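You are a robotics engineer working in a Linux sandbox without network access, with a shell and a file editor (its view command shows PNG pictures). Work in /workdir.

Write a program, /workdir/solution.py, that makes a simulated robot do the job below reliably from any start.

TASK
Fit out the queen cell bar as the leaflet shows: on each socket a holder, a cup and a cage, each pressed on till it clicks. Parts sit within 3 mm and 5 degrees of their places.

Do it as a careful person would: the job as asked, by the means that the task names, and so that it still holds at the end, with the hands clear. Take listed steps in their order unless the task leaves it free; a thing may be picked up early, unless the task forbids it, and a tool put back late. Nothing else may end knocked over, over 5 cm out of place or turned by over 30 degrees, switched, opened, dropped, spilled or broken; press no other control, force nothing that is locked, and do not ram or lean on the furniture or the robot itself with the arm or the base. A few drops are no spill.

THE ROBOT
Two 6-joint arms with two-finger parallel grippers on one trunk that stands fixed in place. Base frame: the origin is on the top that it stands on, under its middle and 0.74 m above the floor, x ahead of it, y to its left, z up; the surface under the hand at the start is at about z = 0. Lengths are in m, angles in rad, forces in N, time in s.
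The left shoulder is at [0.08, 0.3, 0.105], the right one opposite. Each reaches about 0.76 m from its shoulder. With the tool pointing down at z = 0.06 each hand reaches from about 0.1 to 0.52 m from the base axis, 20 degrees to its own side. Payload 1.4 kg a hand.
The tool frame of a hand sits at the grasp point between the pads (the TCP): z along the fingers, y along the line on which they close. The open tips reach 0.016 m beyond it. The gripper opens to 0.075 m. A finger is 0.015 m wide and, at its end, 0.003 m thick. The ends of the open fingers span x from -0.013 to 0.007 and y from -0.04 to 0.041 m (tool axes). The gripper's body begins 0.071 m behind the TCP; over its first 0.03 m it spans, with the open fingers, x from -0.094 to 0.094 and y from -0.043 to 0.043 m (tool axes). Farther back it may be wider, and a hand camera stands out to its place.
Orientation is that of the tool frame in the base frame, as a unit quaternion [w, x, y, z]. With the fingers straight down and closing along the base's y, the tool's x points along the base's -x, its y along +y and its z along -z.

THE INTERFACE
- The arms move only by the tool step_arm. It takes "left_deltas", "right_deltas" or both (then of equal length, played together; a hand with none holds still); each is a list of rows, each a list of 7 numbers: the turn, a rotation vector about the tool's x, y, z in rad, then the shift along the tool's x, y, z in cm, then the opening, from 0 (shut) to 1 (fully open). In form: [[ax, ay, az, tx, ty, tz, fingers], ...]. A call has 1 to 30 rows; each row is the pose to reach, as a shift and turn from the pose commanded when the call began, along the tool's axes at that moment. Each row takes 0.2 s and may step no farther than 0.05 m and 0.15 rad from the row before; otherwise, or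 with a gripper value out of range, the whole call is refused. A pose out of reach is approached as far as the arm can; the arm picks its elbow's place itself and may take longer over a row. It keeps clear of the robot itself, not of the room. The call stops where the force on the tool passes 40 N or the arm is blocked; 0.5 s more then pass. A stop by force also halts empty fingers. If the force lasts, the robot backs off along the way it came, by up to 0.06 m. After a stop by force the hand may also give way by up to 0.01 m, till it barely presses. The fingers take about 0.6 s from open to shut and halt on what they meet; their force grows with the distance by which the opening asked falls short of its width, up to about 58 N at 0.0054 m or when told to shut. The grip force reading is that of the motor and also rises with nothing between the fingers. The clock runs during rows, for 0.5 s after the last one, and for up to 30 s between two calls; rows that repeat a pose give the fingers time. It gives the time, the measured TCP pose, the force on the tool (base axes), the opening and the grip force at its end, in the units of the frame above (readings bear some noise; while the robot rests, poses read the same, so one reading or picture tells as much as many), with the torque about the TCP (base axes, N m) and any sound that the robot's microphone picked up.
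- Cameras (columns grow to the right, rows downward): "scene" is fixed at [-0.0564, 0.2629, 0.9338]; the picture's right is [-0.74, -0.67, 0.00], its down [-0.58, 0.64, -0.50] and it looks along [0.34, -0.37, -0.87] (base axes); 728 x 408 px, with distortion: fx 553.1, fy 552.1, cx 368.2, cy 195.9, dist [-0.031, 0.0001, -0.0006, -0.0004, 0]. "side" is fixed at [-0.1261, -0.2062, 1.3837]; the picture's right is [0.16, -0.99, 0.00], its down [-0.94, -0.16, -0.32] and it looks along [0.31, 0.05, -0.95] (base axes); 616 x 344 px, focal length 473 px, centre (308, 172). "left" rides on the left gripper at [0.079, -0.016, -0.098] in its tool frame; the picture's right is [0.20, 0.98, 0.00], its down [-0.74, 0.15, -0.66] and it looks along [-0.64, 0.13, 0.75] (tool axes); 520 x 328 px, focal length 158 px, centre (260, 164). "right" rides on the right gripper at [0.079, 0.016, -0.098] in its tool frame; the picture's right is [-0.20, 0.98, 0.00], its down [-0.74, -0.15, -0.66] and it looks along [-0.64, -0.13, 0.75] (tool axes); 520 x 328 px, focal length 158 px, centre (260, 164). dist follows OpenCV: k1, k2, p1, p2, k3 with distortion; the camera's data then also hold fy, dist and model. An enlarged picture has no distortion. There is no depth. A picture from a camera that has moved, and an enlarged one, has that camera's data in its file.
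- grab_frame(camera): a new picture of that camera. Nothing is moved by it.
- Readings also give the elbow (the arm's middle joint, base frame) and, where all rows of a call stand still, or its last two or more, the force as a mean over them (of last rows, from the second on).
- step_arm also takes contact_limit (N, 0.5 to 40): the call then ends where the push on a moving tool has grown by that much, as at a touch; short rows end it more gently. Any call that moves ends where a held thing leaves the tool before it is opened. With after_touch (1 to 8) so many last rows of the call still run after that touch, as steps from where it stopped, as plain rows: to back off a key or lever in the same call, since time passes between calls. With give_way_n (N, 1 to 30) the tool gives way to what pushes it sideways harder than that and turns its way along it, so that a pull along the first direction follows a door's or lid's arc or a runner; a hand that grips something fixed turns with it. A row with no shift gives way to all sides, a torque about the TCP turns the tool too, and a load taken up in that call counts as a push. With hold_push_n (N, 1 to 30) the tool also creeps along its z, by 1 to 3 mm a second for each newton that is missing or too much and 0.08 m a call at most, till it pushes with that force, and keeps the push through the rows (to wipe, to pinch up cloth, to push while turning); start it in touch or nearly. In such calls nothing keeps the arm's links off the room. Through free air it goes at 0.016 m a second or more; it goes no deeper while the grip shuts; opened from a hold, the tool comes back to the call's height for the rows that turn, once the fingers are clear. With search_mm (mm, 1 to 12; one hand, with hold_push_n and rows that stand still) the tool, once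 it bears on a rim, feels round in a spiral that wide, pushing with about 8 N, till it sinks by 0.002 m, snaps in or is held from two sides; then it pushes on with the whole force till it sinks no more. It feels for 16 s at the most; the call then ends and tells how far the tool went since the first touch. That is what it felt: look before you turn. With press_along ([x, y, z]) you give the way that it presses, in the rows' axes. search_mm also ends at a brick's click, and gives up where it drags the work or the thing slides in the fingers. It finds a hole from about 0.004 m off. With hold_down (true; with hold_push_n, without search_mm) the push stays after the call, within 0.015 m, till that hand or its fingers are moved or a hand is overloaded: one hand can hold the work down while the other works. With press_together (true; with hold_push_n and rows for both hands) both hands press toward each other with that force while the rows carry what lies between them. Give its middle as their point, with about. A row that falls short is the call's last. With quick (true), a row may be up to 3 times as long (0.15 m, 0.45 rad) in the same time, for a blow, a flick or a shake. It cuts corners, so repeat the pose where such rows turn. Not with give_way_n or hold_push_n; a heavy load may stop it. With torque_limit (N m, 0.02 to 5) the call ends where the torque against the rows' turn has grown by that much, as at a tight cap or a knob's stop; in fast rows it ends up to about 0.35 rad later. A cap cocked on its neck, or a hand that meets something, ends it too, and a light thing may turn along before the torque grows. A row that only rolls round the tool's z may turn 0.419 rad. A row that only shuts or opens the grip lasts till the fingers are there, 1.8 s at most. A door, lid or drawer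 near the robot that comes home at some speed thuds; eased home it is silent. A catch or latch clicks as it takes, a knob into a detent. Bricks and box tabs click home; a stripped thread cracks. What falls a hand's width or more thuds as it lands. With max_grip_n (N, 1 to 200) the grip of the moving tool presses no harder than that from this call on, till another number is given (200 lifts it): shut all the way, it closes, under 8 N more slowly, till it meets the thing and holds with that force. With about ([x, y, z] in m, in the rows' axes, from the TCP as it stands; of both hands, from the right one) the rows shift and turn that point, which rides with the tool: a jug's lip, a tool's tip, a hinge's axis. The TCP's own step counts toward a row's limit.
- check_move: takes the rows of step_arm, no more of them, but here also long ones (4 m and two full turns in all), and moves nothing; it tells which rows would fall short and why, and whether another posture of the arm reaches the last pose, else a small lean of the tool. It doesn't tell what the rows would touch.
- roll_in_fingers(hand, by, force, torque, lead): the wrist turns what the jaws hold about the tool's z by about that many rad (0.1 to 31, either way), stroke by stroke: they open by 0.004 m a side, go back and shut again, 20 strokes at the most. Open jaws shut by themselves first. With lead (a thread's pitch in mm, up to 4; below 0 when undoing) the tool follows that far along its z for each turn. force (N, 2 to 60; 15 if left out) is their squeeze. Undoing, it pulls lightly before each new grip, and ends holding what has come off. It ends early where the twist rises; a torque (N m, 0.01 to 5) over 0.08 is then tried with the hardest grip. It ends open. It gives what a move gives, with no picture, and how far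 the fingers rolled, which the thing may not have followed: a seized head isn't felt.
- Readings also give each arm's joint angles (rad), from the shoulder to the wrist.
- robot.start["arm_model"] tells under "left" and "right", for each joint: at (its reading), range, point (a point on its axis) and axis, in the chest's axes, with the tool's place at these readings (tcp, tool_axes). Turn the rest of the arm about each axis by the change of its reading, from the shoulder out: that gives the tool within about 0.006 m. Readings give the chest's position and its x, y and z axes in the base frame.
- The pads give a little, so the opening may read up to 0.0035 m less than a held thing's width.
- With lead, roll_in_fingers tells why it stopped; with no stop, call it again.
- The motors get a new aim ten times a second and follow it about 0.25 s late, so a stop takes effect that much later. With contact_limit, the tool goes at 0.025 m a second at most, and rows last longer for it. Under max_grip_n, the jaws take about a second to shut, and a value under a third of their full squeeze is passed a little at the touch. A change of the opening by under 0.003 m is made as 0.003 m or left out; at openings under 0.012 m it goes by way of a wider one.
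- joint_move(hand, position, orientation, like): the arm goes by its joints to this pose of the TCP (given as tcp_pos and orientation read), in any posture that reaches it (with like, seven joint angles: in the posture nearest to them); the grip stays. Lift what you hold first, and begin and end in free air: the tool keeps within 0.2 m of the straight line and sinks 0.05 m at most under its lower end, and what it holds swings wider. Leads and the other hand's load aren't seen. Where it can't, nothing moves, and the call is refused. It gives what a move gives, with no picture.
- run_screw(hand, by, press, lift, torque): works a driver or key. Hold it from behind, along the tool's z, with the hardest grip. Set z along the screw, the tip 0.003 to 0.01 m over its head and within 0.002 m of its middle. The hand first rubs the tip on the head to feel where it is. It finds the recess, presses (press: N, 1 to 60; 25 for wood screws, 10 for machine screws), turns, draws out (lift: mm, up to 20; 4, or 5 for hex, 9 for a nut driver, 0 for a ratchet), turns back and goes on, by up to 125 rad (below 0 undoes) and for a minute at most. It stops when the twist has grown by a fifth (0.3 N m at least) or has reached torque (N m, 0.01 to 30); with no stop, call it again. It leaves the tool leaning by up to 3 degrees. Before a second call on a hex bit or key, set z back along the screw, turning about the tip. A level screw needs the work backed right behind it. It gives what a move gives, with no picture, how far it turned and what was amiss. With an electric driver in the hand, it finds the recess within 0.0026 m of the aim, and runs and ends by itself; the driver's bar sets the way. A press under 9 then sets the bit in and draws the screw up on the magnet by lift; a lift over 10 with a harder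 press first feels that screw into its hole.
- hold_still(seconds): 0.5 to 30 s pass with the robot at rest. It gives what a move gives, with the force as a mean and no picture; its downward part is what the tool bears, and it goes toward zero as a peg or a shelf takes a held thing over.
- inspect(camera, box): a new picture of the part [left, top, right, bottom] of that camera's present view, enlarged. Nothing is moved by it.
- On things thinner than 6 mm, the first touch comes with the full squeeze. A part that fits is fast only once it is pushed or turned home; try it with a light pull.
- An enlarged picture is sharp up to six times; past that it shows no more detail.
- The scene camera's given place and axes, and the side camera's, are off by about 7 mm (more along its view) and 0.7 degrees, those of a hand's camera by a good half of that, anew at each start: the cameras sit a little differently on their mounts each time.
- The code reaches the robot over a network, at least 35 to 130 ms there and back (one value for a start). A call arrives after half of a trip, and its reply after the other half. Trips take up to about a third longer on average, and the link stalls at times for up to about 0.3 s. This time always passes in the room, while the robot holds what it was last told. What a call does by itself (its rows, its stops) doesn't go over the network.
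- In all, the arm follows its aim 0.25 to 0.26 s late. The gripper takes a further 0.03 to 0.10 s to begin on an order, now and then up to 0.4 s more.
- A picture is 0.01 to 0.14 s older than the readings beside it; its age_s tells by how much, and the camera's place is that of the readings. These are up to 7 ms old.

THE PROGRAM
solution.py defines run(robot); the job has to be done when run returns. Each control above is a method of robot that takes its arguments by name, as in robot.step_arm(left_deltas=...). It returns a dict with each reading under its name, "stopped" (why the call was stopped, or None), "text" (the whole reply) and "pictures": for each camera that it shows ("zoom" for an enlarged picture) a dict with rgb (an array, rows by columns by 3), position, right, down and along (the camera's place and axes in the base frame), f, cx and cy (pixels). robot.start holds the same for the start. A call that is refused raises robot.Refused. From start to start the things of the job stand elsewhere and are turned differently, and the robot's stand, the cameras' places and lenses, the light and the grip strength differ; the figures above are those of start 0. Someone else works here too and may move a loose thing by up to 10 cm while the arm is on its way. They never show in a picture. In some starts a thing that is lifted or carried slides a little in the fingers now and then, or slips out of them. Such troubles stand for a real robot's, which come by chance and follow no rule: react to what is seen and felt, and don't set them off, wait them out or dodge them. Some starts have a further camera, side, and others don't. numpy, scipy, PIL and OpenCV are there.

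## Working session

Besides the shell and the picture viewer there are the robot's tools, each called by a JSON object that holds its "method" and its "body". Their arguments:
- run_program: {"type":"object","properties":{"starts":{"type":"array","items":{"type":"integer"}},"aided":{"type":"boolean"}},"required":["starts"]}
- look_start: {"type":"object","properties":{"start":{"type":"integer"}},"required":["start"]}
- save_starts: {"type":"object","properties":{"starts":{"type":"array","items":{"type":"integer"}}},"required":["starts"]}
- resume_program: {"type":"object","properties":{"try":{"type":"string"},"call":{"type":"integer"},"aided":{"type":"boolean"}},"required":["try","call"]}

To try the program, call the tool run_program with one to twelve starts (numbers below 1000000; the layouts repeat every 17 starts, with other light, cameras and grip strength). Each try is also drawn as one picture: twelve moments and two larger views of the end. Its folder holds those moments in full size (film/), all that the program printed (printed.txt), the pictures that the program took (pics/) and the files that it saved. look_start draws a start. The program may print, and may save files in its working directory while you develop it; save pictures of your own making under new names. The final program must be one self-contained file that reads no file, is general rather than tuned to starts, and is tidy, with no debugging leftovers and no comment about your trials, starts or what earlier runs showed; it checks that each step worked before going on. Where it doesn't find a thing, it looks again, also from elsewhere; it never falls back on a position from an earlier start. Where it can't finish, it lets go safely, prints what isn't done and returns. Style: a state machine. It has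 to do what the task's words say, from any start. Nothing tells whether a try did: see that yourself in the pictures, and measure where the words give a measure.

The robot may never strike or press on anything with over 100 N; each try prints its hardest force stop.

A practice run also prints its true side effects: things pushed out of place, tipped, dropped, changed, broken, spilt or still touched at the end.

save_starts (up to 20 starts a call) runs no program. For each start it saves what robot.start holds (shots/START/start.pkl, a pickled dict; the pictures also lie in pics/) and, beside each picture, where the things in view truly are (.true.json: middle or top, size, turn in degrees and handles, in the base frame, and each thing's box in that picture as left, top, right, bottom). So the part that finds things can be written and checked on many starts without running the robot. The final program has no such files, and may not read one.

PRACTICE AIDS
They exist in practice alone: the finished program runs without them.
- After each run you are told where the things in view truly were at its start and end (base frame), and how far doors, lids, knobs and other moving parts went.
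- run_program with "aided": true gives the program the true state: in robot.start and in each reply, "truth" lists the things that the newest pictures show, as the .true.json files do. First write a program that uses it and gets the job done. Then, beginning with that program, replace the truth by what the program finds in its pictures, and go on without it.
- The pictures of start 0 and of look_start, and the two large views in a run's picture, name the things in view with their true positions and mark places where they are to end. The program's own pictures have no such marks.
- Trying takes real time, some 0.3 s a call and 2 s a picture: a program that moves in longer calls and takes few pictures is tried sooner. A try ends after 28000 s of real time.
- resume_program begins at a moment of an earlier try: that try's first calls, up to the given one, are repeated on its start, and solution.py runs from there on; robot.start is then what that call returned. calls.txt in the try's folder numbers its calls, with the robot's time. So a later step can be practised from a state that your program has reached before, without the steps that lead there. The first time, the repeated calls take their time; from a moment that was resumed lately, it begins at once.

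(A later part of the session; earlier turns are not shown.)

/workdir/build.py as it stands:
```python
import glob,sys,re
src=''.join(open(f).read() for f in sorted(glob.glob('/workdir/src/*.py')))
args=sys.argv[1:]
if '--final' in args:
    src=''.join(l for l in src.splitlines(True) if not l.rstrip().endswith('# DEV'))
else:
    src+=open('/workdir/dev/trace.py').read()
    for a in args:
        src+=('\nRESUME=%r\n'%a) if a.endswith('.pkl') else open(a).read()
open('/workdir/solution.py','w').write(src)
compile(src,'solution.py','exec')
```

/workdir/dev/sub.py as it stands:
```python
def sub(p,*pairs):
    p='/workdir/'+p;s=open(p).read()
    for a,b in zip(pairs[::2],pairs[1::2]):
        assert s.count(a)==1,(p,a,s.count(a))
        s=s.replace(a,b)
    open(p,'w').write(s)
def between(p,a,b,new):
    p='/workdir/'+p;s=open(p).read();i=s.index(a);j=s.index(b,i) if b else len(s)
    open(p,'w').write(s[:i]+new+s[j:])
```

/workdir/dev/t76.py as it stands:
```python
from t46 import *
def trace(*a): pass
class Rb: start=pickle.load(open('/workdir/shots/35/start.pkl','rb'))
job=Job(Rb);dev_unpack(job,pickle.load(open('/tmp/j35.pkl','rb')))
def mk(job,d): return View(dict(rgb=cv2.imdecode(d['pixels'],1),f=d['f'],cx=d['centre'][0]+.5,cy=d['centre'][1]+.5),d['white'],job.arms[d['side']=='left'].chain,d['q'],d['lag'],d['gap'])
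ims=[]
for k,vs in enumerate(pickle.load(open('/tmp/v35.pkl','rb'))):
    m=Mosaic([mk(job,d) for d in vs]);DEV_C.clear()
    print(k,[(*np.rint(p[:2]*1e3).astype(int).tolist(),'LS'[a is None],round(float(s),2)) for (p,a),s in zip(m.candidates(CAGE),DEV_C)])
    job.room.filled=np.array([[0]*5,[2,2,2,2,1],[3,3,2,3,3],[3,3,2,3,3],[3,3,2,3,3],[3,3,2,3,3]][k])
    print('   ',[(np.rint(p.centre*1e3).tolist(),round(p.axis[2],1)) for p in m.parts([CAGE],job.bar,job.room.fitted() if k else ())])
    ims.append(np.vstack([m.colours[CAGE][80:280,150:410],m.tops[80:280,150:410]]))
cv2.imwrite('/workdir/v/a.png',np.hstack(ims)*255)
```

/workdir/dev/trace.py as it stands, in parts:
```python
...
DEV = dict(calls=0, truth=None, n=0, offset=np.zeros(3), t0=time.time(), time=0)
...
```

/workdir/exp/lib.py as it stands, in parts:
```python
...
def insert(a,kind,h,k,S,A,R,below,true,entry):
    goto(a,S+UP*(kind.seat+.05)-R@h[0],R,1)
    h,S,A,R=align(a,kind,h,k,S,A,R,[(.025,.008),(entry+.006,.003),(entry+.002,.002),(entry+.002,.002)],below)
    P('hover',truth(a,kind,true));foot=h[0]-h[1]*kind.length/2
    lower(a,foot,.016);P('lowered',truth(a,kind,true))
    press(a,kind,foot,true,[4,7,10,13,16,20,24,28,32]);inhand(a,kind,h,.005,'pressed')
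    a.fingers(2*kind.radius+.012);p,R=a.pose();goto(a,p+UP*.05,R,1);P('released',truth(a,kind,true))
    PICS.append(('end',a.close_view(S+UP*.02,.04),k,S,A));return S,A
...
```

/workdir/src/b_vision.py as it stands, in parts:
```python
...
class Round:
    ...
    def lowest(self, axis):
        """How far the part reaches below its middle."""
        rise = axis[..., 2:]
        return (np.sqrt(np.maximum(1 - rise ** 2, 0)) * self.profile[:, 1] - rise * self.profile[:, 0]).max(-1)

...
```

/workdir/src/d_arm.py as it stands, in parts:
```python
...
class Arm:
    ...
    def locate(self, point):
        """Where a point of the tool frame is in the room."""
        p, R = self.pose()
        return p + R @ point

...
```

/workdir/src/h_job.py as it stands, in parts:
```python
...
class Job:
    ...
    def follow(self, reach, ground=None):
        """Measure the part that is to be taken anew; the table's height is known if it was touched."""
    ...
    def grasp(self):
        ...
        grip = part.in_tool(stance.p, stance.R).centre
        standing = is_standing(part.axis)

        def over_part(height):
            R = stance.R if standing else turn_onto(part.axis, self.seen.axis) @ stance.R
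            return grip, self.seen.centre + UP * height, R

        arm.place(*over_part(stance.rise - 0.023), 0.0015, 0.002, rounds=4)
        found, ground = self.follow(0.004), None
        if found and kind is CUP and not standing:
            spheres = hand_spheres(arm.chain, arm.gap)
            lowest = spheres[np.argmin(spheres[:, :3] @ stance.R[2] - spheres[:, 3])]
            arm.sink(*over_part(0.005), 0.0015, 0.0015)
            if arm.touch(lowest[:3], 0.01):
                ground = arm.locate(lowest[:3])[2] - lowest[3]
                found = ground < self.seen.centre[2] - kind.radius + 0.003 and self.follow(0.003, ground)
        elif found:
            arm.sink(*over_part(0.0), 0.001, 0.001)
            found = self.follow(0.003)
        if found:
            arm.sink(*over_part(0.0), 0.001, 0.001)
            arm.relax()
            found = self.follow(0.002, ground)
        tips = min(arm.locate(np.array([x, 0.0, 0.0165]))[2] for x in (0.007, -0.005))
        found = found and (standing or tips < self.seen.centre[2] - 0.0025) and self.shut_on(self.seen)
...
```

```bash
cd /workdir; cat src/e_finding.py
```

```text
# ---------------------------------------------------------------- finding the bar and the parts

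class Part:
    """A part in the room or in a tool's frame.

    evidence tells how surely its axis points to its top, tries how often it went down on each
    socket without a click, moves how often it was set down on the table.
    """

    def __init__(self, kind, centre, axis, evidence=0.0):
        self.kind, self.centre, self.axis, self.evidence = kind, centre, axis, evidence
        self.tries, self.moves = np.zeros(len(Bar.SOCKETS)), 0

    @property
    def ends(self):
        """Its foot and its top."""
        return self.centre + np.outer([-0.5, 0.5], self.axis) * self.kind.length

    @property
    def cylinder(self):
        return np.r_[self.centre, self.axis, self.kind.length / 2, self.kind.radius]

    def distance_to(self, parts):
        """From its middle to the nearest of these parts."""
        return cylinder_distance(self.centre, [part.cylinder for part in parts])

    def at(self, centre, axis):
        """The same part in another pose."""
        part = copy.copy(self)
        part.centre, part.axis = centre, axis
        return part

    def in_tool(self, p, R):
        return self.at(R.T @ (self.centre - p), R.T @ self.axis)

    def in_room(self, p, R):
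        return self.at(p + R @ self.centre, R @ self.axis)

    # These are for a part that is given in the tool's frame.

    @property
    def by_faces(self):
        return abs(self.axis[1]) > 0.7

    @property
    def width(self):
        """Its size between the pads."""
        return self.kind.length if self.by_faces else 2 * self.kind.radius

    @property
    def opening(self):
        """The gap at which the fingers are well clear of it."""
        return min(self.width + 0.012, Arm.FULL_GAP)

    def between_pads(self):
        """The part once the fingers have centred and squared it."""
        return self.at(self.centre * [1, 0, 1], unit(self.axis * ([0, 1, 0] if self.by_faces else [1, 0, 1])))


class Mosaic:
    """What a set of views shows of the table, laid on the plan."""

    def __init__(self, views):
        self.views, self.qualities = views, []
        self.free = np.zeros(Plan.SHAPE, np.float32)
        colours, pale, tops, weights = 0.0, 0.0, 0.0, np.full((3,) + Plan.SHAPE, 1e-3, np.float32)
        for view in views:
            layers, quality = from_above(view, [kind.name for kind in KINDS], 0.008)
            colours, weights[0] = colours + quality * np.array(layers), weights[0] + quality
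            self.qualities.append((255 * quality).astype(np.uint8))
            layers, quality = from_above(view, ["holder"], Bar.TOP)
            pale, weights[1] = pale + quality * layers[0], weights[1] + quality
            layers, quality = from_above(view, ["cage"], CAGE.length)
            tops, weights[2] = tops + quality * layers[0], weights[2] + quality
            layers, quality = from_above(view, ["table"], 0.0)
            self.free = np.maximum(self.free, layers[0] * (quality > 0.02))
            view.layers.clear()
        self.bulky = cv2.morphologyEx((self.free < 0.5).astype(np.uint8), cv2.MORPH_OPEN, Plan.disc(0.05)) > 0
        self.colours = dict(zip(KINDS, colours / weights[0]))
        self.pale, self.tops = pale / weights[1], tops / weights[2]      # of the bar, and of cages that stand

    def views_of(self, point, count):
        """The views that show a point best."""
        merits = [quality[Plan.cell(point)] / np.linalg.norm(view.place - point)
                  for view, quality in zip(self.views, self.qualities)]
        return [self.views[k].around(point) for k in np.argsort(merits)[::-1][:count] if merits[k] > 0]

    def bar(self):
        """The bar's fit, from its row of pale patches with table on either side; or None."""
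        best = (0.0, None, None)
        for angle in np.radians(np.arange(-180, 0, 3)):
            along, across = stencil(angle, 0.19)
            gaps = np.abs(along % Bar.PITCH - Bar.PITCH / 2) < Bar.PITCH / 2 - Bar.PLATE
            patches = gaps & (along < Bar.HALF_LENGTH) & (across < Bar.HALF_WIDTH)
            dark = ~patches & (along < 0.19) & (across < 0.024)
            score = mean_under(self.pale, patches / patches.sum() - 1.5 * dark / dark.sum())
            cell = np.unravel_index(score.argmax(), Plan.SHAPE)
            if score[cell] > best[0]:
                best = (score[cell], Plan.place(cell, Bar.TOP), spun(angle, 2))
        if best[0] < 0.15:
            return None
        views = sorted(self.views, key=lambda view: np.linalg.norm(view.place - best[1]))[:5]
        fit = Fit(views, Bar(), best[1], best[2], belief([0.006, 0.006, 0.003], [0.003, 0.003, 0.05]), reach=0.004)
        for view in views:
            view.layers.clear()
        return fit if fit.support > 0.3 else None

    def candidates(self, kind):
        """Places of the right colour and size for a kind of part, with the way that it may lie."""
        shapes = [(0.0, 0.0)] + [(a, kind.length / 2) for a in np.radians(np.arange(0, 180, 10)) if kind is CAGE]
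        scores, found = [], []
        for angle, half in shapes:
            colour = self.tops if kind is CAGE and not half else self.colours[kind]
            along, across = stencil(angle, half + kind.radius + 0.012)
            beyond = np.maximum(along - half, across - kind.radius) if half else np.hypot(along, across) - kind.radius
            inner, ring = beyond < -0.001, (beyond > 0.004) & (beyond < 0.011)
            scores.append(mean_under(colour, inner / inner.sum() - 1.5 * ring / ring.sum())
                          + 0.2 * mean_under(self.free, ring / ring.sum()) - 0.3 * (colour is self.tops))
        which, score = np.argmax(scores, 0), np.max(scores, 0) * ~self.bulky
        while score.max() > 0.3 and len(found) < 12:
            cell = np.unravel_index(score.argmax(), Plan.SHAPE)
            angle, half = shapes[which[cell]]
            found.append((Plan.place(cell, 0.0), angle if half else None))
            DEV_C.append(score[cell])  # DEV
            Plan.draw(score, found[-1][0], heading(angle) * half, kind.radius + 0.004, 0)
        return found

    def parts(self, kinds, bar, blockers=()):
        """The parts of these kinds that are not on the bar, the largest first."""
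        parts = []
        for kind in sorted(kinds, key=lambda kind: -kind.length):
            for place, angle in self.candidates(kind):
                views = self.views_of(place + UP * kind.radius, 3)
                on_bar = np.all(np.abs((place - bar.centre) @ bar.axes)[:2] < [Bar.HALF_LENGTH + 0.02, Bar.HALF_WIDTH])
                part = None if on_bar or not views else recognise(views, kind, place, 0.006, angle, blockers)
                if part and min(part.distance_to(parts) / 0.3, part.distance_to(blockers) / 0.8) > kind.radius:
                    parts.append(part)
        return parts


def stencil(angle, radius):
    """Distances along and across a line through the middle of a square of plan cells."""
    n = int(radius / Plan.CELL + 0.5)
    x, y = np.mgrid[-n:n + 1, -n:n + 1] * Plan.CELL
    return np.abs(x * np.cos(angle) + y * np.sin(angle)), np.abs(y * np.cos(angle) - x * np.sin(angle))


def mean_under(image, weights):
    return cv2.filter2D(image, -1, weights.astype(np.float32), borderType=cv2.BORDER_CONSTANT)


def recognise(views, kind, place, reach, angle=None, blockers=()):
    """The part that rests near place, standing or lying; None if there is none."""
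    ground = place * [1, 1, 0] + UP * max(0.0, place[2] - kind.length / 2)
    full = np.arange(0, (2 if kind is HOLDER else 1) * np.pi, np.pi / 12)
    angles = full if angle is None else angle + np.array([0.0, -0.15, 0.15])
    best, fits = 0.0, []
    for tilt, favour in kind.attitudes:
        axes = np.sin(tilt) * heading(angles if abs(np.cos(tilt)) < 0.9 else np.zeros(1)) + np.cos(tilt) * UP
        poses, trials = [(ground + UP * kind.lowest(axis), frame_of(axis)) for axis in axes], []
        for view in views:
            trials.append(match_at_rest(view, kind, poses, reach, blockers))
            if trials[-1][0] > 1.3:
                poses = [(poses[0][0], trials[-1][1].axes)]
        merit = favour * sum(merit for merit, _ in trials)
        if merit > best:
            best, fits = merit, [fit for merit, fit in trials if merit > 1.05 and fit.support > 0.55]
    fits = [fit for fit in fits if colour_share(fit.views[0], kind, fit.centre, fit.axis)
            > (0.15 + 0.15 * fit.axis[2] ** 2) * ramp(fit.support, 1.0, 0.8)]
    if not fits:
        return None
    axis = fits[0].axis
    evidence = 1.0 if kind is HOLDER else sum(top_evidence(fit) * np.sign(fit.axis @ axis) for fit in fits)
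    return Part(kind, np.median([fit.centre for fit in fits], 0), axis if evidence >= 0 else -axis, abs(evidence))


def match_at_rest(view, kind, poses, reach, blockers):
    """(merit, fit) of the best of these resting poses; a lying cage may also slope."""
    height = poses[0][0][2]
    score, centre, axes = best_match(view, kind, poses, [reach, reach, 0.004], blockers)
    if kind is CAGE and abs(axes[2, 2]) < 0.5:
        poses = [(centre + UP * abs(slope) * 0.03, axes @ rot([turn, slope, 0]))
                 for turn in (0, -0.08, 0.08) for slope in (0, -0.1, 0.1, -0.22, 0.22)]
        score, centre, axes = best_match(view, kind, poses, 0.004, blockers)
    if score < 0.2:
        return 0.0, None
    slope = 0.06 if kind is CAGE else 0.03
    fit = Fit([view], kind, centre, axes, belief([0.01, 0.01, 0.003], [slope, slope, 0.2]), blockers,
              expected=np.r_[centre[:2], height])
    return score + fit.support, fit


def colour_share(view, kind, centre, axis):
    """How much of a part's side, or of its upper rim, has the part's colour in a view."""
    spread = np.mgrid[-2:3, -2:3].reshape(2, -1).T / 2
    sideways = unit(np.cross(axis, centre - view.place))
    patches = [centre + spread @ [0.35 * kind.length * axis, 0.7 * kind.radius * sideways]]
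    if is_standing(axis):
        patches.append(centre + UP * kind.length / 2 + heading(np.arange(12) * np.pi / 6) * (kind.bore + 0.0005))
    patches = [points[~view.hidden_by_hand(points)] for points in patches]
    return max(view.sample(view.layer(kind.name), view.project(points)[0]).mean() if len(points) else 0.0
               for points in patches)


def top_evidence(fit):
    """From -1 to 1, positive if the fit's axis points to the part's top: a cup's open end, a cage's closed one."""
    view, kind, axis = fit.views[0], fit.shape, fit.axis
    end = np.sign((view.place - fit.centre) @ axis)
    middle = fit.centre + axis * end * kind.length / 2
    radii = np.r_[np.array([0.25, 0.5, 0.72]) * kind.bore, (kind.bore + kind.radius) / 2 - 0.0001]
    face = (radii[:, None, None] * heading(np.arange(0, 2 * np.pi, np.pi / 12))).reshape(-1, 3)
    points = middle + face @ frame_of(axis).T
    uv, depth = view.project(points)
    shown = view.inside(uv) & ~view.hidden_by_hand(points)
    rim = np.arange(len(face)) >= 72
    if (shown & ~rim).sum() < 36 or (shown & rim).sum() < 8:
        return 0.0
    size = kind.bore * view.f / depth.mean() * abs(unit(view.place - middle) @ axis)
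    light = np.log(view.sample(cv2.GaussianBlur(view.layer("rgb")[..., 0], (0, 0), 0.1 + size / 24), uv) + 1)
    if is_standing(axis):
        hollow = (np.median(light[shown & rim]) - np.median(light[shown & ~rim])) / 0.16
    else:
        plane, inner = face[shown & ~rim] + UP, light[shown & ~rim]
        shading = plane @ np.linalg.lstsq(plane, inner, rcond=None)[0]
        unevenness = np.ptp(np.percentile([inner, inner - shading], [8, 92], axis=1), axis=0).min()
        hollow = unevenness / (0.04 if kind is CUP else 0.085)
    DEV_H[:] = [size, hollow]  # DEV
    open_end = end * ramp(size, 1.5, 12.0) * np.clip(np.log(max(hollow, 0.1)) * 1.5, -1, 1)
    return float(open_end if kind is CUP else -open_end)
DEV_H, DEV_S, DEV_C = [0, 0], [0, 0, 0], []  # DEV


def swung_cage(view, held):
    """A held cage that may have swung about the pads, as far as its outline shows."""
    part = held.in_room(view.tcp, view.tool)
    frame = np.column_stack([np.cross(view.tool[:, 1], part.axis), view.tool[:, 1], part.axis])
    lever = part.axis * (([0, 0, 0.009] - held.centre) @ held.axis)
    swings = [rot(frame[:, 1] * angle) for angle in np.linspace(-0.14, 0.14, 15)]
    poses = [(part.centre + lever - swing @ lever, swing @ frame) for swing in swings]
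    score, centre, axes = best_match(view, CAGE, poses, [0.0, 0.0007, 0.0], frame=frame)
    at_pads = np.block([[np.eye(3), -skew(lever)], [np.zeros((3, 3)), np.eye(3)]])
    info = at_pads.T @ belief([0.0003, 0.0005, 0.0003], [0.01, 0.03, 0.1], frame) @ at_pads
    fit = Fit([view], CAGE, centre, axes, info)
    DEV_S[:] = [score, fit.support, np.degrees(rotvec(fit.axes @ frame.T) @ frame[:, 1])]  # DEV
    return held.at(fit.centre, fit.axis).in_tool(view.tcp, view.tool) if score > 0.25 and fit.support > 0.6 else held


def slid_part(before, now, held):
    """A held part that may have slid along its axis from one view to another; None if it looks otherwise."""
    part, reach = held.in_room(before.tcp, before.tool), held.kind.length / 2 + 1.6 * held.kind.radius
    grid = np.mgrid[reach - 0.05:reach:0.0003, -held.kind.radius:held.kind.radius:0.0005].reshape(2, -1).T
    points, frame = part.centre + grid @ [part.axis, before.tool[:, 1]], frame_of(part.axis)
    shown = held.kind.in_outline((points - part.centre) @ frame / 1.06, (before.place - part.centre) @ frame / 1.06)
    points = points[shown & before.inside(before.project(points)[0]) & ~before.hidden_by_hand(points, 0.0012)]
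    pattern = before.sample(before.layer("strokes"), before.project(points)[0])
    slides = np.arange(-0.006, 0.0101, 0.0002)
    moved = now.tcp + ((points - before.tcp) @ before.tool + slides[:, None, None] * held.axis) @ now.tool.T
    likeness = (now.sample(now.layer("strokes"), now.project(moved)[0]) * pattern).sum((1, 2)) / (pattern ** 2).sum()
    best = np.argmax(likeness - 5 * np.abs(slides))
    DEV_H[:] = [likeness[best], likeness[np.abs(slides - slides[best]) > 0.0015].max(), slides[best] * 1e3]  # DEV
    return held.at(held.centre + slides[best] * held.axis, held.axis) if likeness[best] > 0.3 else None


def fine_calibration(chains, mosaic, bar, parts):
    """Improve the arms' errors, and the places of the bar and the parts, on their edges in every view."""
    adjustment = Adjustment(chains)
    for part in parts:
        rest = part.kind.lowest(part.axis)
        mark = adjustment.add_mark(part.kind.name, np.r_[part.centre[:2], rest], 0.004 if part.kind is CAGE else 0.001)
        for view in mosaic.views_of(part.centre, 8):
            pose = (part.centre, frame_of(part.axis))
            score, centre, axes = best_match(view, part.kind, [pose], [0.014, 0.014, 0.004])
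            fit = Fit([view], part.kind, centre, axes, belief(0.006, 0.06))
            if score > 0.35 and fit.support > 0.8:
                adjustment.add_sighting(view, mark, fit.centre, 0.003, 0.03 if part.kind is CAGE else 1.0)
    sockets = bar.centre + np.outer(Bar.SOCKETS, bar.axes[:, 0])
    marks = [adjustment.add_mark("socket", np.r_[place[:2], Bar.TOP], 0.0005) for place in sockets]
    for view in mosaic.views:
        shown = view.inside(view.project(sockets)[0], 20) & ~view.hidden_by_hand(sockets)
        shown &= unit(sockets - view.place)[:, 2] < -0.55
        if shown.sum() > 1:
            score, centre, axes = best_match(view, Bar(), [(bar.centre, bar.axes)], [0.014, 0.014, 0.008])
            fit = Fit([view], Bar(), centre, axes, belief(0.006, 0.02), reach=0.003)
            for k in np.flatnonzero(shown & (score > 0.3) & (fit.support > 0.6)):
                adjustment.add_sighting(view, marks[k], fit.centre + fit.axes[:, 0] * Bar.SOCKETS[k], 0.003, 0.02)
        view.layers.clear()
    adjustment.solve(5)
    for view in mosaic.views:
        view.update()
    for part, mark in zip(parts, adjustment.marks):
        part.centre = mark["place"]
```

```bash
cd /workdir; python3 - <<'E'
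import sys; sys.path.insert(0,'dev')
from sub import sub
sub('src/h_job.py',
'''                ground = arm.locate(lowest[:3])[2] - lowest[3]
''','''                ground = arm.locate(lowest[:3])[2] - lowest[3]
                trace("  ground", ground * 1e3, "seen", self.seen.centre * 1e3)  # DEV
''',
'''        found, ground = self.follow(0.004), None
''','''        found, ground = self.follow(0.004), None
        trace("  first", found, self.seen.centre * 1e3, "part", part.centre * 1e3)  # DEV
''')
E
python3 build.py; cd dev; time python3 t76.py; cd ..; ls runs | tail -12; grep -c "" runs/037_start35/printed.txt; cat runs/037_start35/printed.txt
```

```text
0 [(432, -406, 'L', 1.05), (338, -28, 'L', 0.98), (296, -380, 'L', 0.93), (296, -242, 'L', 0.85), (296, -298, 'S', 0.7), (346, -50, 'L', 0.36), (452, -404, 'L', 0.36), (436, -384, 'L', 0.35), (278, -404, 'L', 0.35), (324, -72, 'L', 0.33), (424, -424, 'L', 0.33), (360, -24, 'L', 0.33)]
    [([426.0, -400.0, 11.0], np.float64(-0.0)), ([335.0, -31.0, 12.0], np.float64(-0.0)), ([295.0, -382.0, 10.0], np.float64(-0.1)), ([293.0, -243.0, 12.0], np.float64(-0.1)), ([296.0, -298.0, 34.0], np.float64(1.0)), ([274.0, -399.0, 11.0], np.float64(0.1))]
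1 [(434, -406, 'L', 1.03), (296, -380, 'L', 0.96), (336, -28, 'L', 0.95), (296, -240, 'L', 0.81), (296, -296, 'S', 0.7), (306, -64, 'S', 0.45), (340, -56, 'L', 0.38), (282, -404, 'L', 0.37), (430, -428, 'L', 0.37), (432, -378, 'L', 0.36), (350, -42, 'L', 0.33), (452, -400, 'L', 0.32)]
    [([427.0, -400.0, 10.0], np.float64(-0.0)), ([293.0, -380.0, 9.0], np.float64(-0.1)), ([335.0, -29.0, 11.0], np.float64(-0.0)), ([293.0, -242.0, 14.0], np.float64(-0.2)), ([297.0, -297.0, 34.0], np.float64(1.0))]
2 [(302, -296, 'S', 0.8), (334, -300, 'L', 0.36), (266, -296, 'L', 0.32), (324, -316, 'L', 0.3)]
    [([305.0, -296.0, 34.0], np.float64(1.0))]
3 [(302, -294, 'S', 0.82), (260, -320, 'L', 0.39), (-48, -576, 'S', 0.36)]
    [([305.0, -296.0, 33.0], np.float64(1.0))]
4 [(304, -296, 'S', 0.74), (184, -342, 'L', 0.51), (166, -340, 'L', 0.46), (200, -348, 'L', 0.43), (154, -352, 'L', 0.33)]
    [([306.0, -297.0, 32.0], np.float64(1.0))]
5 [(304, -296, 'S', 0.74), (328, -282, 'L', 0.37)]
    [([305.0, -295.0, 33.0], np.float64(1.0))]
034_start29
034_start30
035_start30
036_start30
037_start34
037_start35
037_start36
037_start37
037_start38
037_start39
037_start40
037_start41
9
A cup that shifted in the fingers or wouldn't go on is set down, to be taken anew.
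A cup that shifted in the fingers or wouldn't go on is set down, to be taken anew.
A cup that shifted in the fingers or wouldn't go on is set down, to be taken anew.
No cup shows where one was expected.
A grip on a cup didn't succeed.
A grip on a cup didn't succeed.
A grip on a cup didn't succeed.
A grip on a cup didn't succeed.
A grip on a cup didn't succeed.[ WARN:0@46.455] global loadsave.cpp:1063 imwrite_ Unsupported depth image for selected encoder is fallbacked to CV_8U.

real	0m46.697s
user	0m49.265s
sys	0m2.006s
```

```bash
cd /workdir; cat src/b_vision.py
```

```text
# ---------------------------------------------------------------- pictures

class View:
    """A white-balanced picture of a hand camera, with the state of the arm that took it."""

    def __init__(self, picture, white, chain, q, lag, gap):
        self.pixels, self.white = picture["rgb"], white
        self.f, self.centre = float(picture["f"]), np.array([picture["cx"], picture["cy"]]) - 0.5
        self.size = np.array(self.pixels.shape[1::-1])
        self.chain, self.q, self.lag, self.gap = chain, q, lag, gap
        self.layers = {}
        self.update()

    def update(self):
        self.tcp, self.tool = self.chain.pose(self.q, self.lag)
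        place, axes = self.chain.mount()
        self.place, self.axes = self.tcp + self.tool @ place, self.tool @ axes

    def around(self, point, margin=0.055):
        """The part of this view that lies within margin (m) of a point."""
        uv, depth = self.project(point)
        pad = 1.3 * margin * self.f / depth
        low = np.clip(uv - pad, 0, self.size - 8).astype(int)
        high = np.clip(uv + pad, low + 8, self.size).astype(int)
        part = copy.copy(self)
        part.pixels, part.layers = self.pixels[low[1]:high[1], low[0]:high[0]], {}
        part.centre, part.size = self.centre - low, high - low
        return part

    def project(self, points):
        local = (points - self.place) @ self.axes
        depth = np.maximum(local[..., 2], 1e-4)
        return local[..., :2] / depth[..., None] * self.f + self.centre, depth

    def rays(self, uv):
        xy = (np.asarray(uv, float) - self.centre) / self.f
        return np.concatenate([xy, np.ones_like(xy[..., :1])], -1) @ self.axes.T

    def on_plane(self, uv, z):
        ray = self.rays(uv)
        return self.place + ray * ((z - self.place[2]) / np.minimum(ray[..., 2:], -1e-6))

    def inside(self, uv, margin=2):
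        return np.all((uv > margin) & (uv < self.size - 1 - margin), axis=-1)

    def hidden_by_hand(self, points, margin=0.0007):
        """Which points the gripper covers, or has just beside them in the picture."""
        eye, local = self.tool.T @ (self.place - self.tcp), (points - self.tcp) @ self.tool
        rays = unit(local - eye)
        reach = (np.arange(0.007 + margin - 1e-5, -0.05, -0.0015) - eye[0]) / np.minimum(rays[:, :1], -1e-3)
        return in_fingers(eye + rays[:, None] * reach[..., None], self.gap, margin).any(1)

    def layer(self, name):
        if name not in self.layers:
            if name == "rgb":
                image = cv2.GaussianBlur(self.pixels.astype(np.float32), (0, 0), 0.8) / self.white
            else:
                image = LAYERS[name](self.layer("rgb"))
            self.layers[name] = image.astype(np.float32)
        return self.layers[name]

    def sample(self, image, uv, outside=0):
        uv = uv.astype(np.float32)
        flat = uv.reshape(len(uv), -1, 2)
        values = cv2.remap(image, flat[..., 0], flat[..., 1], cv2.INTER_LINEAR, borderValue=outside)
        return values.reshape(uv.shape[:-1] + image.shape[2:])


def chroma(rgb):
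    """Log red/green and log blue/green: what colour is left once the light is taken out."""
    logs = np.log(rgb + 1.0)
    return logs[..., 0] - logs[..., 1], logs[..., 2] - logs[..., 1]


def ramp(value, zero, one):
    return np.clip((value - zero) / (one - zero), 0, 1)


def is_table(rgb):
    return ramp(chroma(rgb)[0], -0.05, -0.11)


def is_cup(rgb):
    u, v = chroma(rgb)
    return ramp(u, 0.19, 0.29) * ramp(u + 0.9 * v, 0.07, 0.13)


def is_cage(rgb):
    u, v = chroma(rgb)
    return ramp(v, -0.28, -0.38) * ramp(u, -0.06, -0.02)


def is_cream(rgb):
    u, v = chroma(rgb)
    return (ramp(u, -0.07, -0.02) * ramp(u, 0.17, 0.12) * ramp(v, -0.38, -0.3)
            * np.maximum(ramp(v, -0.03, -0.07) * ramp(rgb[..., 1], 95, 125), ramp(rgb[..., 1], 225, 245)))


def is_wood(rgb):
    u, v = chroma(rgb)
    return ramp(u, 0.08, 0.14) * ramp(v, -0.36, -0.3) * ramp(rgb[..., 1], 200, 170) * (1 - is_cup(rgb))


def not_grey(rgb):
    u, v = chroma(rgb)
    return 80 * ramp(np.hypot(u, v), 0.03, 0.2) + 0.7 * np.clip(rgb[..., 1], 60, 190)


def strokes(rgb):
    """The way that edges run, whichever side of them is the brighter."""
    logs = cv2.GaussianBlur(np.log(rgb + 20), (0, 0), 1.0)
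    doubled = ((cv2.Sobel(logs, -1, 1, 0) + 1j * cv2.Sobel(logs, -1, 0, 1)) ** 2).sum(-1)
    return np.dstack([doubled.real, doubled.imag]) / (np.abs(doubled)[..., None] + 0.01)


LAYERS = {
    "table": is_table, "cup": is_cup, "cage": is_cage, "holder": is_cream, "wood": is_wood,
    "red": lambda rgb: 0.6 * (rgb[..., 0] - rgb[..., 1]) + 120 * chroma(rgb)[0],
    "cream": lambda rgb: 1.2 * rgb[..., 0] - 0.5 * rgb[..., 2],
    "rim": lambda rgb: (1.2 * rgb[..., 0] - 0.5 * rgb[..., 2]) * (0.3 + 0.7 * ramp(chroma(rgb)[0], 0.05, 0.2)),
    "orange": lambda rgb: rgb[..., 0] - rgb[..., 2],
    "bright": lambda rgb: 0.6 * rgb[..., 0] + 0.4 * rgb[..., 1],
    "dark grey": lambda rgb: -not_grey(rgb), "strokes": strokes,
}


# ---------------------------------------------------------------- shapes
# A shape's edges(eye) gives, in its own frame, points on the edges that are seen from eye,
# the direction of the edge at each, and the way across it in which the shape's layer falls.

class Round:
    """A thing that is round about its axis, which points upward when it is fitted (mm).

    seat is the height of its middle over the table when it is fitted. rings are the edges that show
    within its outline when an end faces up: (end, height, radius, 1 if brighter inside, whole or near half).
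    """

    def __init__(self, name, layer, contrast, profile, bore, seat, rings=()):
        self.name, self.layer, self.contrast, self.rings = name, layer, contrast, rings
        self.profile = np.array(profile) / 1000      # (height over the middle, radius)
        self.bore, self.seat = bore / 1000, seat / 1000
        self.length, self.radius = np.ptp(self.profile[:, 0]), self.profile[:, 1].max()

    def lowest(self, axis):
        """How far the part reaches below its middle."""
        rise = axis[..., 2:]
        return (np.sqrt(np.maximum(1 - rise ** 2, 0)) * self.profile[:, 1] - rise * self.profile[:, 0]).max(-1)

    def in_outline(self, local, eye):
        """Which lines of sight through these points (own frame) meet the part."""
        ray = local - eye
        flat = np.maximum((ray[:, :2] ** 2).sum(1), 1e-12)
        rise = np.where(np.abs(ray[:, 2]) < 1e-9, 1e-9, ray[:, 2])
        nearest = -(ray[:, :2] @ eye[:2]) / flat
        hit = np.zeros(len(local), bool)
        for (h0, r0), (h1, r1) in zip(self.profile, self.profile[1:]):
            ends = (h0 - eye[2]) / rise, (h1 - eye[2]) / rise
            for t in (np.clip(nearest, np.minimum(*ends), np.maximum(*ends)), *ends):
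                p = eye + ray * t[:, None]
                hit |= np.hypot(p[:, 0], p[:, 1]) < np.interp(p[:, 2], [h0, h1], [r0, r1])
        return hit

    def edges(self, eye, up):
        ring = heading(np.arange(0, 2 * np.pi, np.pi / 28))
        around = np.cross(UP, ring)
        rows = []
        for height, radius in self.profile:
            rim = ring * radius + UP * height
            across = unit(np.cross(around, rim - eye))
            rows += [np.hstack([rim, around, across]), np.hstack([rim, around, -across])]
        bearing, distance = np.arctan2(eye[1], eye[0]), np.hypot(eye[0], eye[1])
        for (h0, r0), (h1, r1) in zip(self.profile, self.profile[1:]):
            if r0 == r1 and distance > r0:
                heights = np.linspace(h0 + 0.0008, h1 - 0.0008, int(np.sqrt((h1 - h0) * 12000)))
                for sign in (1, -1):
                    out = heading(bearing + sign * np.arccos(r0 / distance))
                    rows.append([np.r_[out * r0 + UP * h, UP, out] for h in heights])
        rows = np.vstack(rows)
        rows = rows[~self.in_outline(rows[:, :3] + rows[:, 6:] * 0.00008, eye)
                    & self.in_outline(rows[:, :3] - rows[:, 6:] * 0.0003, eye)]
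        rings = [row for row in self.rings if row[0] * up[2] > 0.8 and row[0] * eye[2] > 0.3 * distance]
        if len(rings) > 1 and self is CUP:     # an upright cup's rim shows better than its glossy side
            rows = rows[:0]
        for _, height, radius, sign, whole in rings:
            rim = np.hstack([(ring * radius + UP * height) / 1000, around, ring * sign])
            rows = np.vstack([rows, rim[whole | (ring @ eye > 0.3 * distance)]])
        return rows


class Kind(Round):
    """A kind of part, and how it is handled (mm, degrees, N).

    attitudes: the tilts at which it can rest on the table, each with a factor for its likelihood.
    tips: height of the fingertips over the table when it stands, and when it lies.
    offsets: how far from its middle a lying one may be taken; drops: how much lower a standing one.
    least_tilt, most_lean: limits of the tool's tilt, and of its own lean, when it is stood up.
    entry: how far over its seat it meets what it goes onto.
    """

    def __init__(self, *shape, attitudes, tips, offsets, least_tilt, most_lean, entry, squeeze, drops=(0,)):
        super().__init__(*shape)
        self.attitudes = [(np.radians(tilt), favour) for tilt, favour in attitudes.items()]
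        self.tips, self.offsets, self.drops, self.entry = (np.divide(mm, 1000) for mm in (tips, offsets, drops, entry))
        self.least_tilt, self.most_lean, self.squeeze = np.radians(least_tilt), np.radians(most_lean), squeeze


STUD = Round("stud", "bright", 25, [(-3.75, 8.15), (2.9, 8.15), (3.75, 7.4)], 0.0, 30.25)
HOLDER = Kind("holder", "cream", 30, [(-8, 11.75), (2.8, 11.75), (2.801, 9.2), (7, 9.2), (8, 8.3)], 6.1, 35.0,
              [(1, 8, 6.5, -1, True), (1, 7.3, 9.0, 1, False), (1, 2.8, 9.2, -1, False), (1, 2.8, 11.75, 1, False),
               (-1, -8, 8.8, -1, True), (-1, -8, 11.75, 1, False)],
              attitudes={0: 1.4, 180: 1.1, 90: 1.0, 122: 1.0},
              tips=(2.2, 3.0), offsets=(2,), least_tilt=-38, most_lean=15, entry=7.0, squeeze=50)
CUP = Kind("cup", "red", 40, [(-7.2, 4.85), (-6.2, 5.9), (7.2, 5.9)], 4.5, 45.0,
           [(1, 7.2, 4.6, -1, True), (1, 7.2, 5.9, 1, True), (-1, -7.2, 4.85, 1, False)],
           attitudes={0: 1.08, 180: 1.06, 90: 1.0},
           tips=(7.5, 0.7), offsets=(2,), least_tilt=-38, most_lean=15, entry=5.2, squeeze=40)
CAGE = Kind("cage", "orange", 50, [(-33, 11.45), (31.5, 11.45), (33, 9.5)], 9.7, 70.8,
            attitudes={0: 1.0, 90: 1.0},
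            tips=(48.0, 4.5), offsets=(8, 22, -22), drops=(0, 35), least_tilt=-52, most_lean=5, entry=5.2, squeeze=50)
KINDS = (HOLDER, CUP, CAGE)


class Bar:
    """The pale wood that shows between the dark socket plates.

    Its frame has x along the bar and its origin on the wood under the given socket.
    """

    name, layer, contrast = "bar", "bright", 55
    PITCH, HALF_LENGTH, HALF_WIDTH, PLATE = 0.056, 0.168, 0.0118, 0.015
    TOP, PLATE_HEIGHT = 0.024, 0.0024
    CRADLE = np.array([0.2, 0.03])       # half its length and width
    SOCKETS = (np.arange(5) - 2) * PITCH

    def __init__(self, socket=2):
        self.origin = self.SOCKETS[socket]

    def edges(self, eye, up):
        rows, width = [], np.linspace(-0.01, 0.01, 12)
        for sign in (-1, 1):
            for x in self.SOCKETS + sign * self.PLATE - self.origin:
                z = self.PLATE_HEIGHT if (x - eye[0]) * sign > 0 else 0.0
                rows += [(x, y, z, 0, 1, 0, -sign, 0, 0) for y in width]
            for gap in (np.arange(6) - 2.5) * self.PITCH - self.origin:
                rows += [(gap + x, sign * self.HALF_WIDTH, 0, 1, 0, 0, 0, sign, 0) for x in width]
            rows += [(sign * self.HALF_LENGTH - self.origin, y, 0, 0, 1, 0, sign, 0, 0) for y in width]
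        return np.array(rows, float)


class Fingers:
    """The outer outline of the fingers at one opening (tool frame)."""

    name, layer, contrast = "fingers", "dark grey", 40

    def __init__(self, gap):
        self.gap = gap

    def edges(self, eye, up):
        rows = []
        for sign in (-1, 1):
            for z in np.arange(0.014, -0.028, -0.0015):
                flare = 0.17 if z > -0.0103 else 0.4
                rows.append((0.0065, sign * (self.gap / 2 + finger_thickness(z)), z, 0, sign * flare, -1, 0, sign, 0))
            rows += [(0.0065, sign * (self.gap / 2 + y), 0.0162, 0, 1, 0, 0, 0, 1)
                     for y in np.linspace(0.0008, 0.002, 8)]
        return np.array(rows, float)


# ---------------------------------------------------------------- fitting a shape to its edges

def visible_edges(view, shape, centre, axes, blockers=()):
    """Edge points that show in a view: in the room, in the picture, and their normals there."""
    rows = shape.edges(axes.T @ (view.place - centre), axes[2])
    points, along, across = centre + rows[:, :3] @ axes.T, rows[:, 3:6] @ axes.T, rows[:, 6:] @ axes.T
    uv, depth = view.project(points)
    keep = view.inside(uv) & (depth > 0.02)
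    if keep.any() and not isinstance(shape, Fingers):
        keep[keep] = ~view.hidden_by_hand(points[keep])
    for part in blockers:
        frame, sight = frame_of(part.axis), points - view.place
        near = np.linalg.norm(np.cross(unit(sight), part.centre - view.place), axis=1) < part.kind.length + 0.005
        for shift in (-0.0008, 0.0008) if (keep & near).any() else ():
            keep &= ~part.kind.in_outline((points + across * shift - part.centre) @ frame,
                                          (view.place - part.centre) @ frame)
    points, along, across, uv = points[keep], along[keep], across[keep], uv[keep]
    normals = unit(view.project(points + along * 1e-4)[0] - uv)[:, ::-1] * [1, -1]
    normals *= np.sign(((view.project(points + across * 1e-4)[0] - uv) * normals).sum(1))[:, None]
    return points, uv, normals


def edge_image(view, shape, axes, scale):
    """The layer that a shape's edges show in; a cage's mesh is filled in."""
    if shape is not CAGE:
        return view.layer("rim" if shape is CUP and is_standing(axes[:, 2]) else shape.layer)
    size = 2 * int(0.0019 * scale + 0.5) + 1
    key = ("filled", size)
    if key not in view.layers:
        disc = cv2.getStructuringElement(cv2.MORPH_ELLIPSE, (size, size))
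        view.layers[key] = cv2.morphologyEx(view.layer(shape.layer), cv2.MORPH_CLOSE, disc)
    return view.layers[key]


def best_match(view, shape, poses, reach, blockers=(), frame=np.eye(3)):
    """Try each pose at every shift within reach (m, along the axes of frame).

    Gives (score, centre, axes) of the one with the most contrast across its edges.
    """
    reach = np.broadcast_to(reach, 3)
    scale = view.f / view.project(poses[0][0])[1]
    step = max(0.0005, 1.2 / scale, reach.max() / 10)
    counts = np.rint(reach / step).astype(int)
    grid = np.mgrid[tuple(slice(-n, n + 1) for n in counts)].reshape(3, -1).T
    shifts = grid * step @ frame.T
    seen = np.ascontiguousarray((shifts @ view.axes).T, np.float32)
    cost = 0.05 * ((grid / np.maximum(counts, 1)) ** 2).sum(1)
    image = cv2.GaussianBlur(edge_image(view, shape, poses[0][1], scale), (0, 0), 0.3 * step * scale) / shape.contrast
    best = (-1.0, *poses[0])
    for centre, axes in poses:
        points, _, normals = visible_edges(view, shape, centre, axes, blockers)
        if len(points) < 12:
            continue
        few = np.linspace(0, len(points) - 1, min(len(points), 90)).astype(int)
        x, y, z = ((points[few] - view.place) @ view.axes).T.astype(np.float32)[..., None] + seen[:, None]
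        zoom = view.f / np.maximum(z, 0.01)
        u, v = x * zoom + float(view.centre[0]), y * zoom + float(view.centre[1])
        du, dv = (normals[few] * max(scale * step, 1.5)).T.astype(np.float32)[..., None]
        inner, outer = (cv2.remap(image, u + k * du, v + k * dv, cv2.INTER_LINEAR, borderValue=np.nan) for k in (-1, 1))
        scores = np.nansum(np.tanh(inner - outer), 0) / (len(few) + 7) - cost
        k = scores.argmax()
        if scores[k] > best[0]:
            best = (float(scores[k]), centre + shifts[k], axes)
    return best


def edge_offsets(view, image, uv, normals, reach):
    """How far along each normal the image falls most steeply, and by how much it falls there."""
    steps = np.arange(-np.ceil(reach) - 4, np.ceil(reach) + 4.1, 0.5)
    lines = uv[:, None] + normals[:, None] * steps[None, :, None]
    sideways = normals[:, None, ::-1] * [1, -1]
    profiles = sum(view.sample(image, np.clip(lines + sideways * k, 0, view.size - 1)) for k in (-1, 0, 1)) / 3
    fall = -ndimage.gaussian_filter1d(profiles, 1.6, axis=1, order=1, mode="nearest") * 8
    peaks = (fall[:, 1:-1] >= fall[:, :-2]) & (fall[:, 1:-1] > fall[:, 2:]) & (np.abs(steps[1:-1]) <= reach)
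    merit = np.where(peaks, np.sqrt(np.maximum(fall[:, 1:-1], 0)) * np.exp(-(steps[1:-1] / reach) ** 2), 0)
    k, i = merit.argmax(1) + 1, np.arange(len(uv))
    a, b, c = fall[i, k - 1], fall[i, k], fall[i, k + 1]
    fraction = np.clip(0.5 * (a - c) / np.minimum(a - 2 * b + c, -1e-6), -1, 1)
    return steps[k] + 0.5 * fraction, np.where(merit.max(1) > 0, b, 0)


def belief(shift, turn, frame=np.eye(3)):
    """Information matrix of a pose from its spreads along and about a frame's axes."""
    info = np.zeros((6, 6))
    info[:3, :3] = frame @ np.diag(np.broadcast_to(shift, 3) ** -2.0) @ frame.T
    info[3:, 3:] = frame @ np.diag(np.broadcast_to(turn, 3) ** -2.0) @ frame.T
    return info


class Fit:
    """A pose refined on the edges in one or more views.

    support is the share of the visible edge points that lie on an edge in the picture.
    """

    def __init__(self, views, shape, centre, axes, info, blockers=(), expected=None, reach=0.0015):
        expected = centre if expected is None else expected
        self.views, self.shape, self.centre, self.axes = views, shape, centre, axes
        self.support, self.info = 0.0, info
        self.count = 0  # DEV
        for span in (reach, 0.7 * reach, 0.0008, 0.0006, 0.0005):
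            terms = [term for term in (self.measure(view, span, blockers) for view in views) if term]
            if not terms:
                self.support = 0.0
                return
            J, miss, weight, tolerance = (np.concatenate(column) for column in zip(*terms))
            moved = np.r_[self.centre - expected, rotvec(self.axes @ axes.T)]
            step = np.zeros(6)
            for loose in (3.0, 1.5, 1.0, 1.0):
                w = weight / (1 + ((miss - J @ step) / (loose * tolerance)) ** 2) ** 2
                self.info = info + (J.T * w) @ J
                step = np.linalg.solve(self.info, (J.T * w) @ miss - info @ moved)
            self.centre, self.axes = self.centre + step[:3], rot(step[3:]) @ self.axes
        self.count = len(miss)  # DEV
        self.support = float(np.mean((weight > 0) & (np.abs(miss - J @ step) < tolerance)))

    @property
    def axis(self):
        return self.axes[:, 2]

    def measure(self, view, span, blockers):
        points, uv, normals = visible_edges(view, self.shape, self.centre, self.axes, blockers)
        if len(points) < 10:
            return None
        depth = view.project(points)[1]
        scale = view.f / np.median(depth)
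        image = edge_image(view, self.shape, self.axes, scale)
        miss, fall = edge_offsets(view, image, uv, normals, max(2.0, span * scale))
        slant = (normals * (uv - view.centre)).sum(1) / view.f
        by_shift = np.column_stack([normals, -slant]) @ view.axes.T * (view.f / depth)[:, None]
        J = np.hstack([by_shift, np.cross(points - self.centre, by_shift)])
        noise = np.hypot(0.4, 0.00008 * scale)
        weight = (fall > 7) * ramp(fall, 0, 25) * min(1.0, 30 / len(points)) / noise ** 2
        return J, miss, weight, np.full(len(miss), 2.2 * noise)
```

{"method": "run_program", "body": {"starts": [35]}}

```text
start 35: the program ran to its end; ended at 2760 s after 3139 calls; force stops 0; side effects: none; picture: runs/039_start35/film.png
truly, at the start (base frame, m): cup holder middle [0.233, 0.193, 0.008], turned 73.0 degrees; queen cell cup middle [0.394, 0.077, 0.006], turned -86.0 degrees; cell cage middle [0.284, -0.376, 0.012], turned -176.0 degrees; cup holder middle [0.285, 0.069, 0.008], turned -167.0 degrees; queen cell cup middle [0.523, 0.11, 0.006], turned -114.0 degrees; cell cage middle [0.325, -0.029, 0.012], turned -27.0 degrees; cup holder middle [0.317, -0.156, 0.008], turned -135.0 degrees; queen cell cup middle [0.41, -0.119, 0.006], turned 104.0 degrees; cell cage middle [0.417, -0.4, 0.012], turned 41.0 degrees; cup holder middle [0.346, 0.067, 0.008], turned -73.0 degrees; queen cell cup middle [0.275, -0.175, 0.006], turned -142.0 degrees; cell cage middle [0.286, -0.296, 0.033], turned -75.0 degrees; cup holder middle [0.454, -0.12, 0.008], turned 99.0 degrees; queen cell cup middle [0.397, -0.169, 0.006], turned 179.0 degrees; cell cage middle [0.284, -0.242, 0.011], turned -167.0 degrees; leaflet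 middle [0.601, -0.235, 0.133], turned -96.0 degrees
truly, at the end (base frame, m): cup holder middle [0.235, -0.236, 0.035], turned -152.0 degrees; queen cell cup middle [0.235, -0.236, 0.045], turned 1.0 degrees; cell cage middle [0.235, -0.068, 0.071], turned 162.0 degrees; cup holder middle [0.235, -0.124, 0.035], turned -123.0 degrees; queen cell cup middle [0.235, -0.18, 0.045], turned -19.0 degrees; cell cage middle [0.235, -0.124, 0.071], turned 162.0 degrees; cup holder middle [0.235, -0.068, 0.035], turned -59.0 degrees; cell cage middle [0.235, -0.18, 0.071], turned -31.0 degrees; cup holder middle [0.235, -0.292, 0.035], turned 122.0 degrees; queen cell cup middle [0.235, -0.124, 0.045], turned -43.0 degrees; cell cage middle [0.235, -0.236, 0.071], turned -120.0 degrees; cup holder middle [0.235, -0.18, 0.035], turned 175.0 degrees; queen cell cup middle [0.235, -0.292, 0.045], turned 15.0 degrees; cell cage middle [0.235, -0.292, 0.071], turned -139.0 degrees; cell bar middle [0.235, -0.18, 0.024], turned -90.0 degrees; leaflet middle [0.601, -0.235, 0.133], turned -96.0 degrees
A grip on a cup didn't succeed.
No cup shows where one was expected.
A grip on a cup didn't succeed.
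END [3 3 3 3 3] {'survey': 1, 'choose': 64, 'approach': 43, 'grasp': 36, 'carry': 40, 'align': 19, 'press': 19, 'release': 15, 'set_down': 19, 'search': 1, 'withdraw': 4, 'finish': 1}
```

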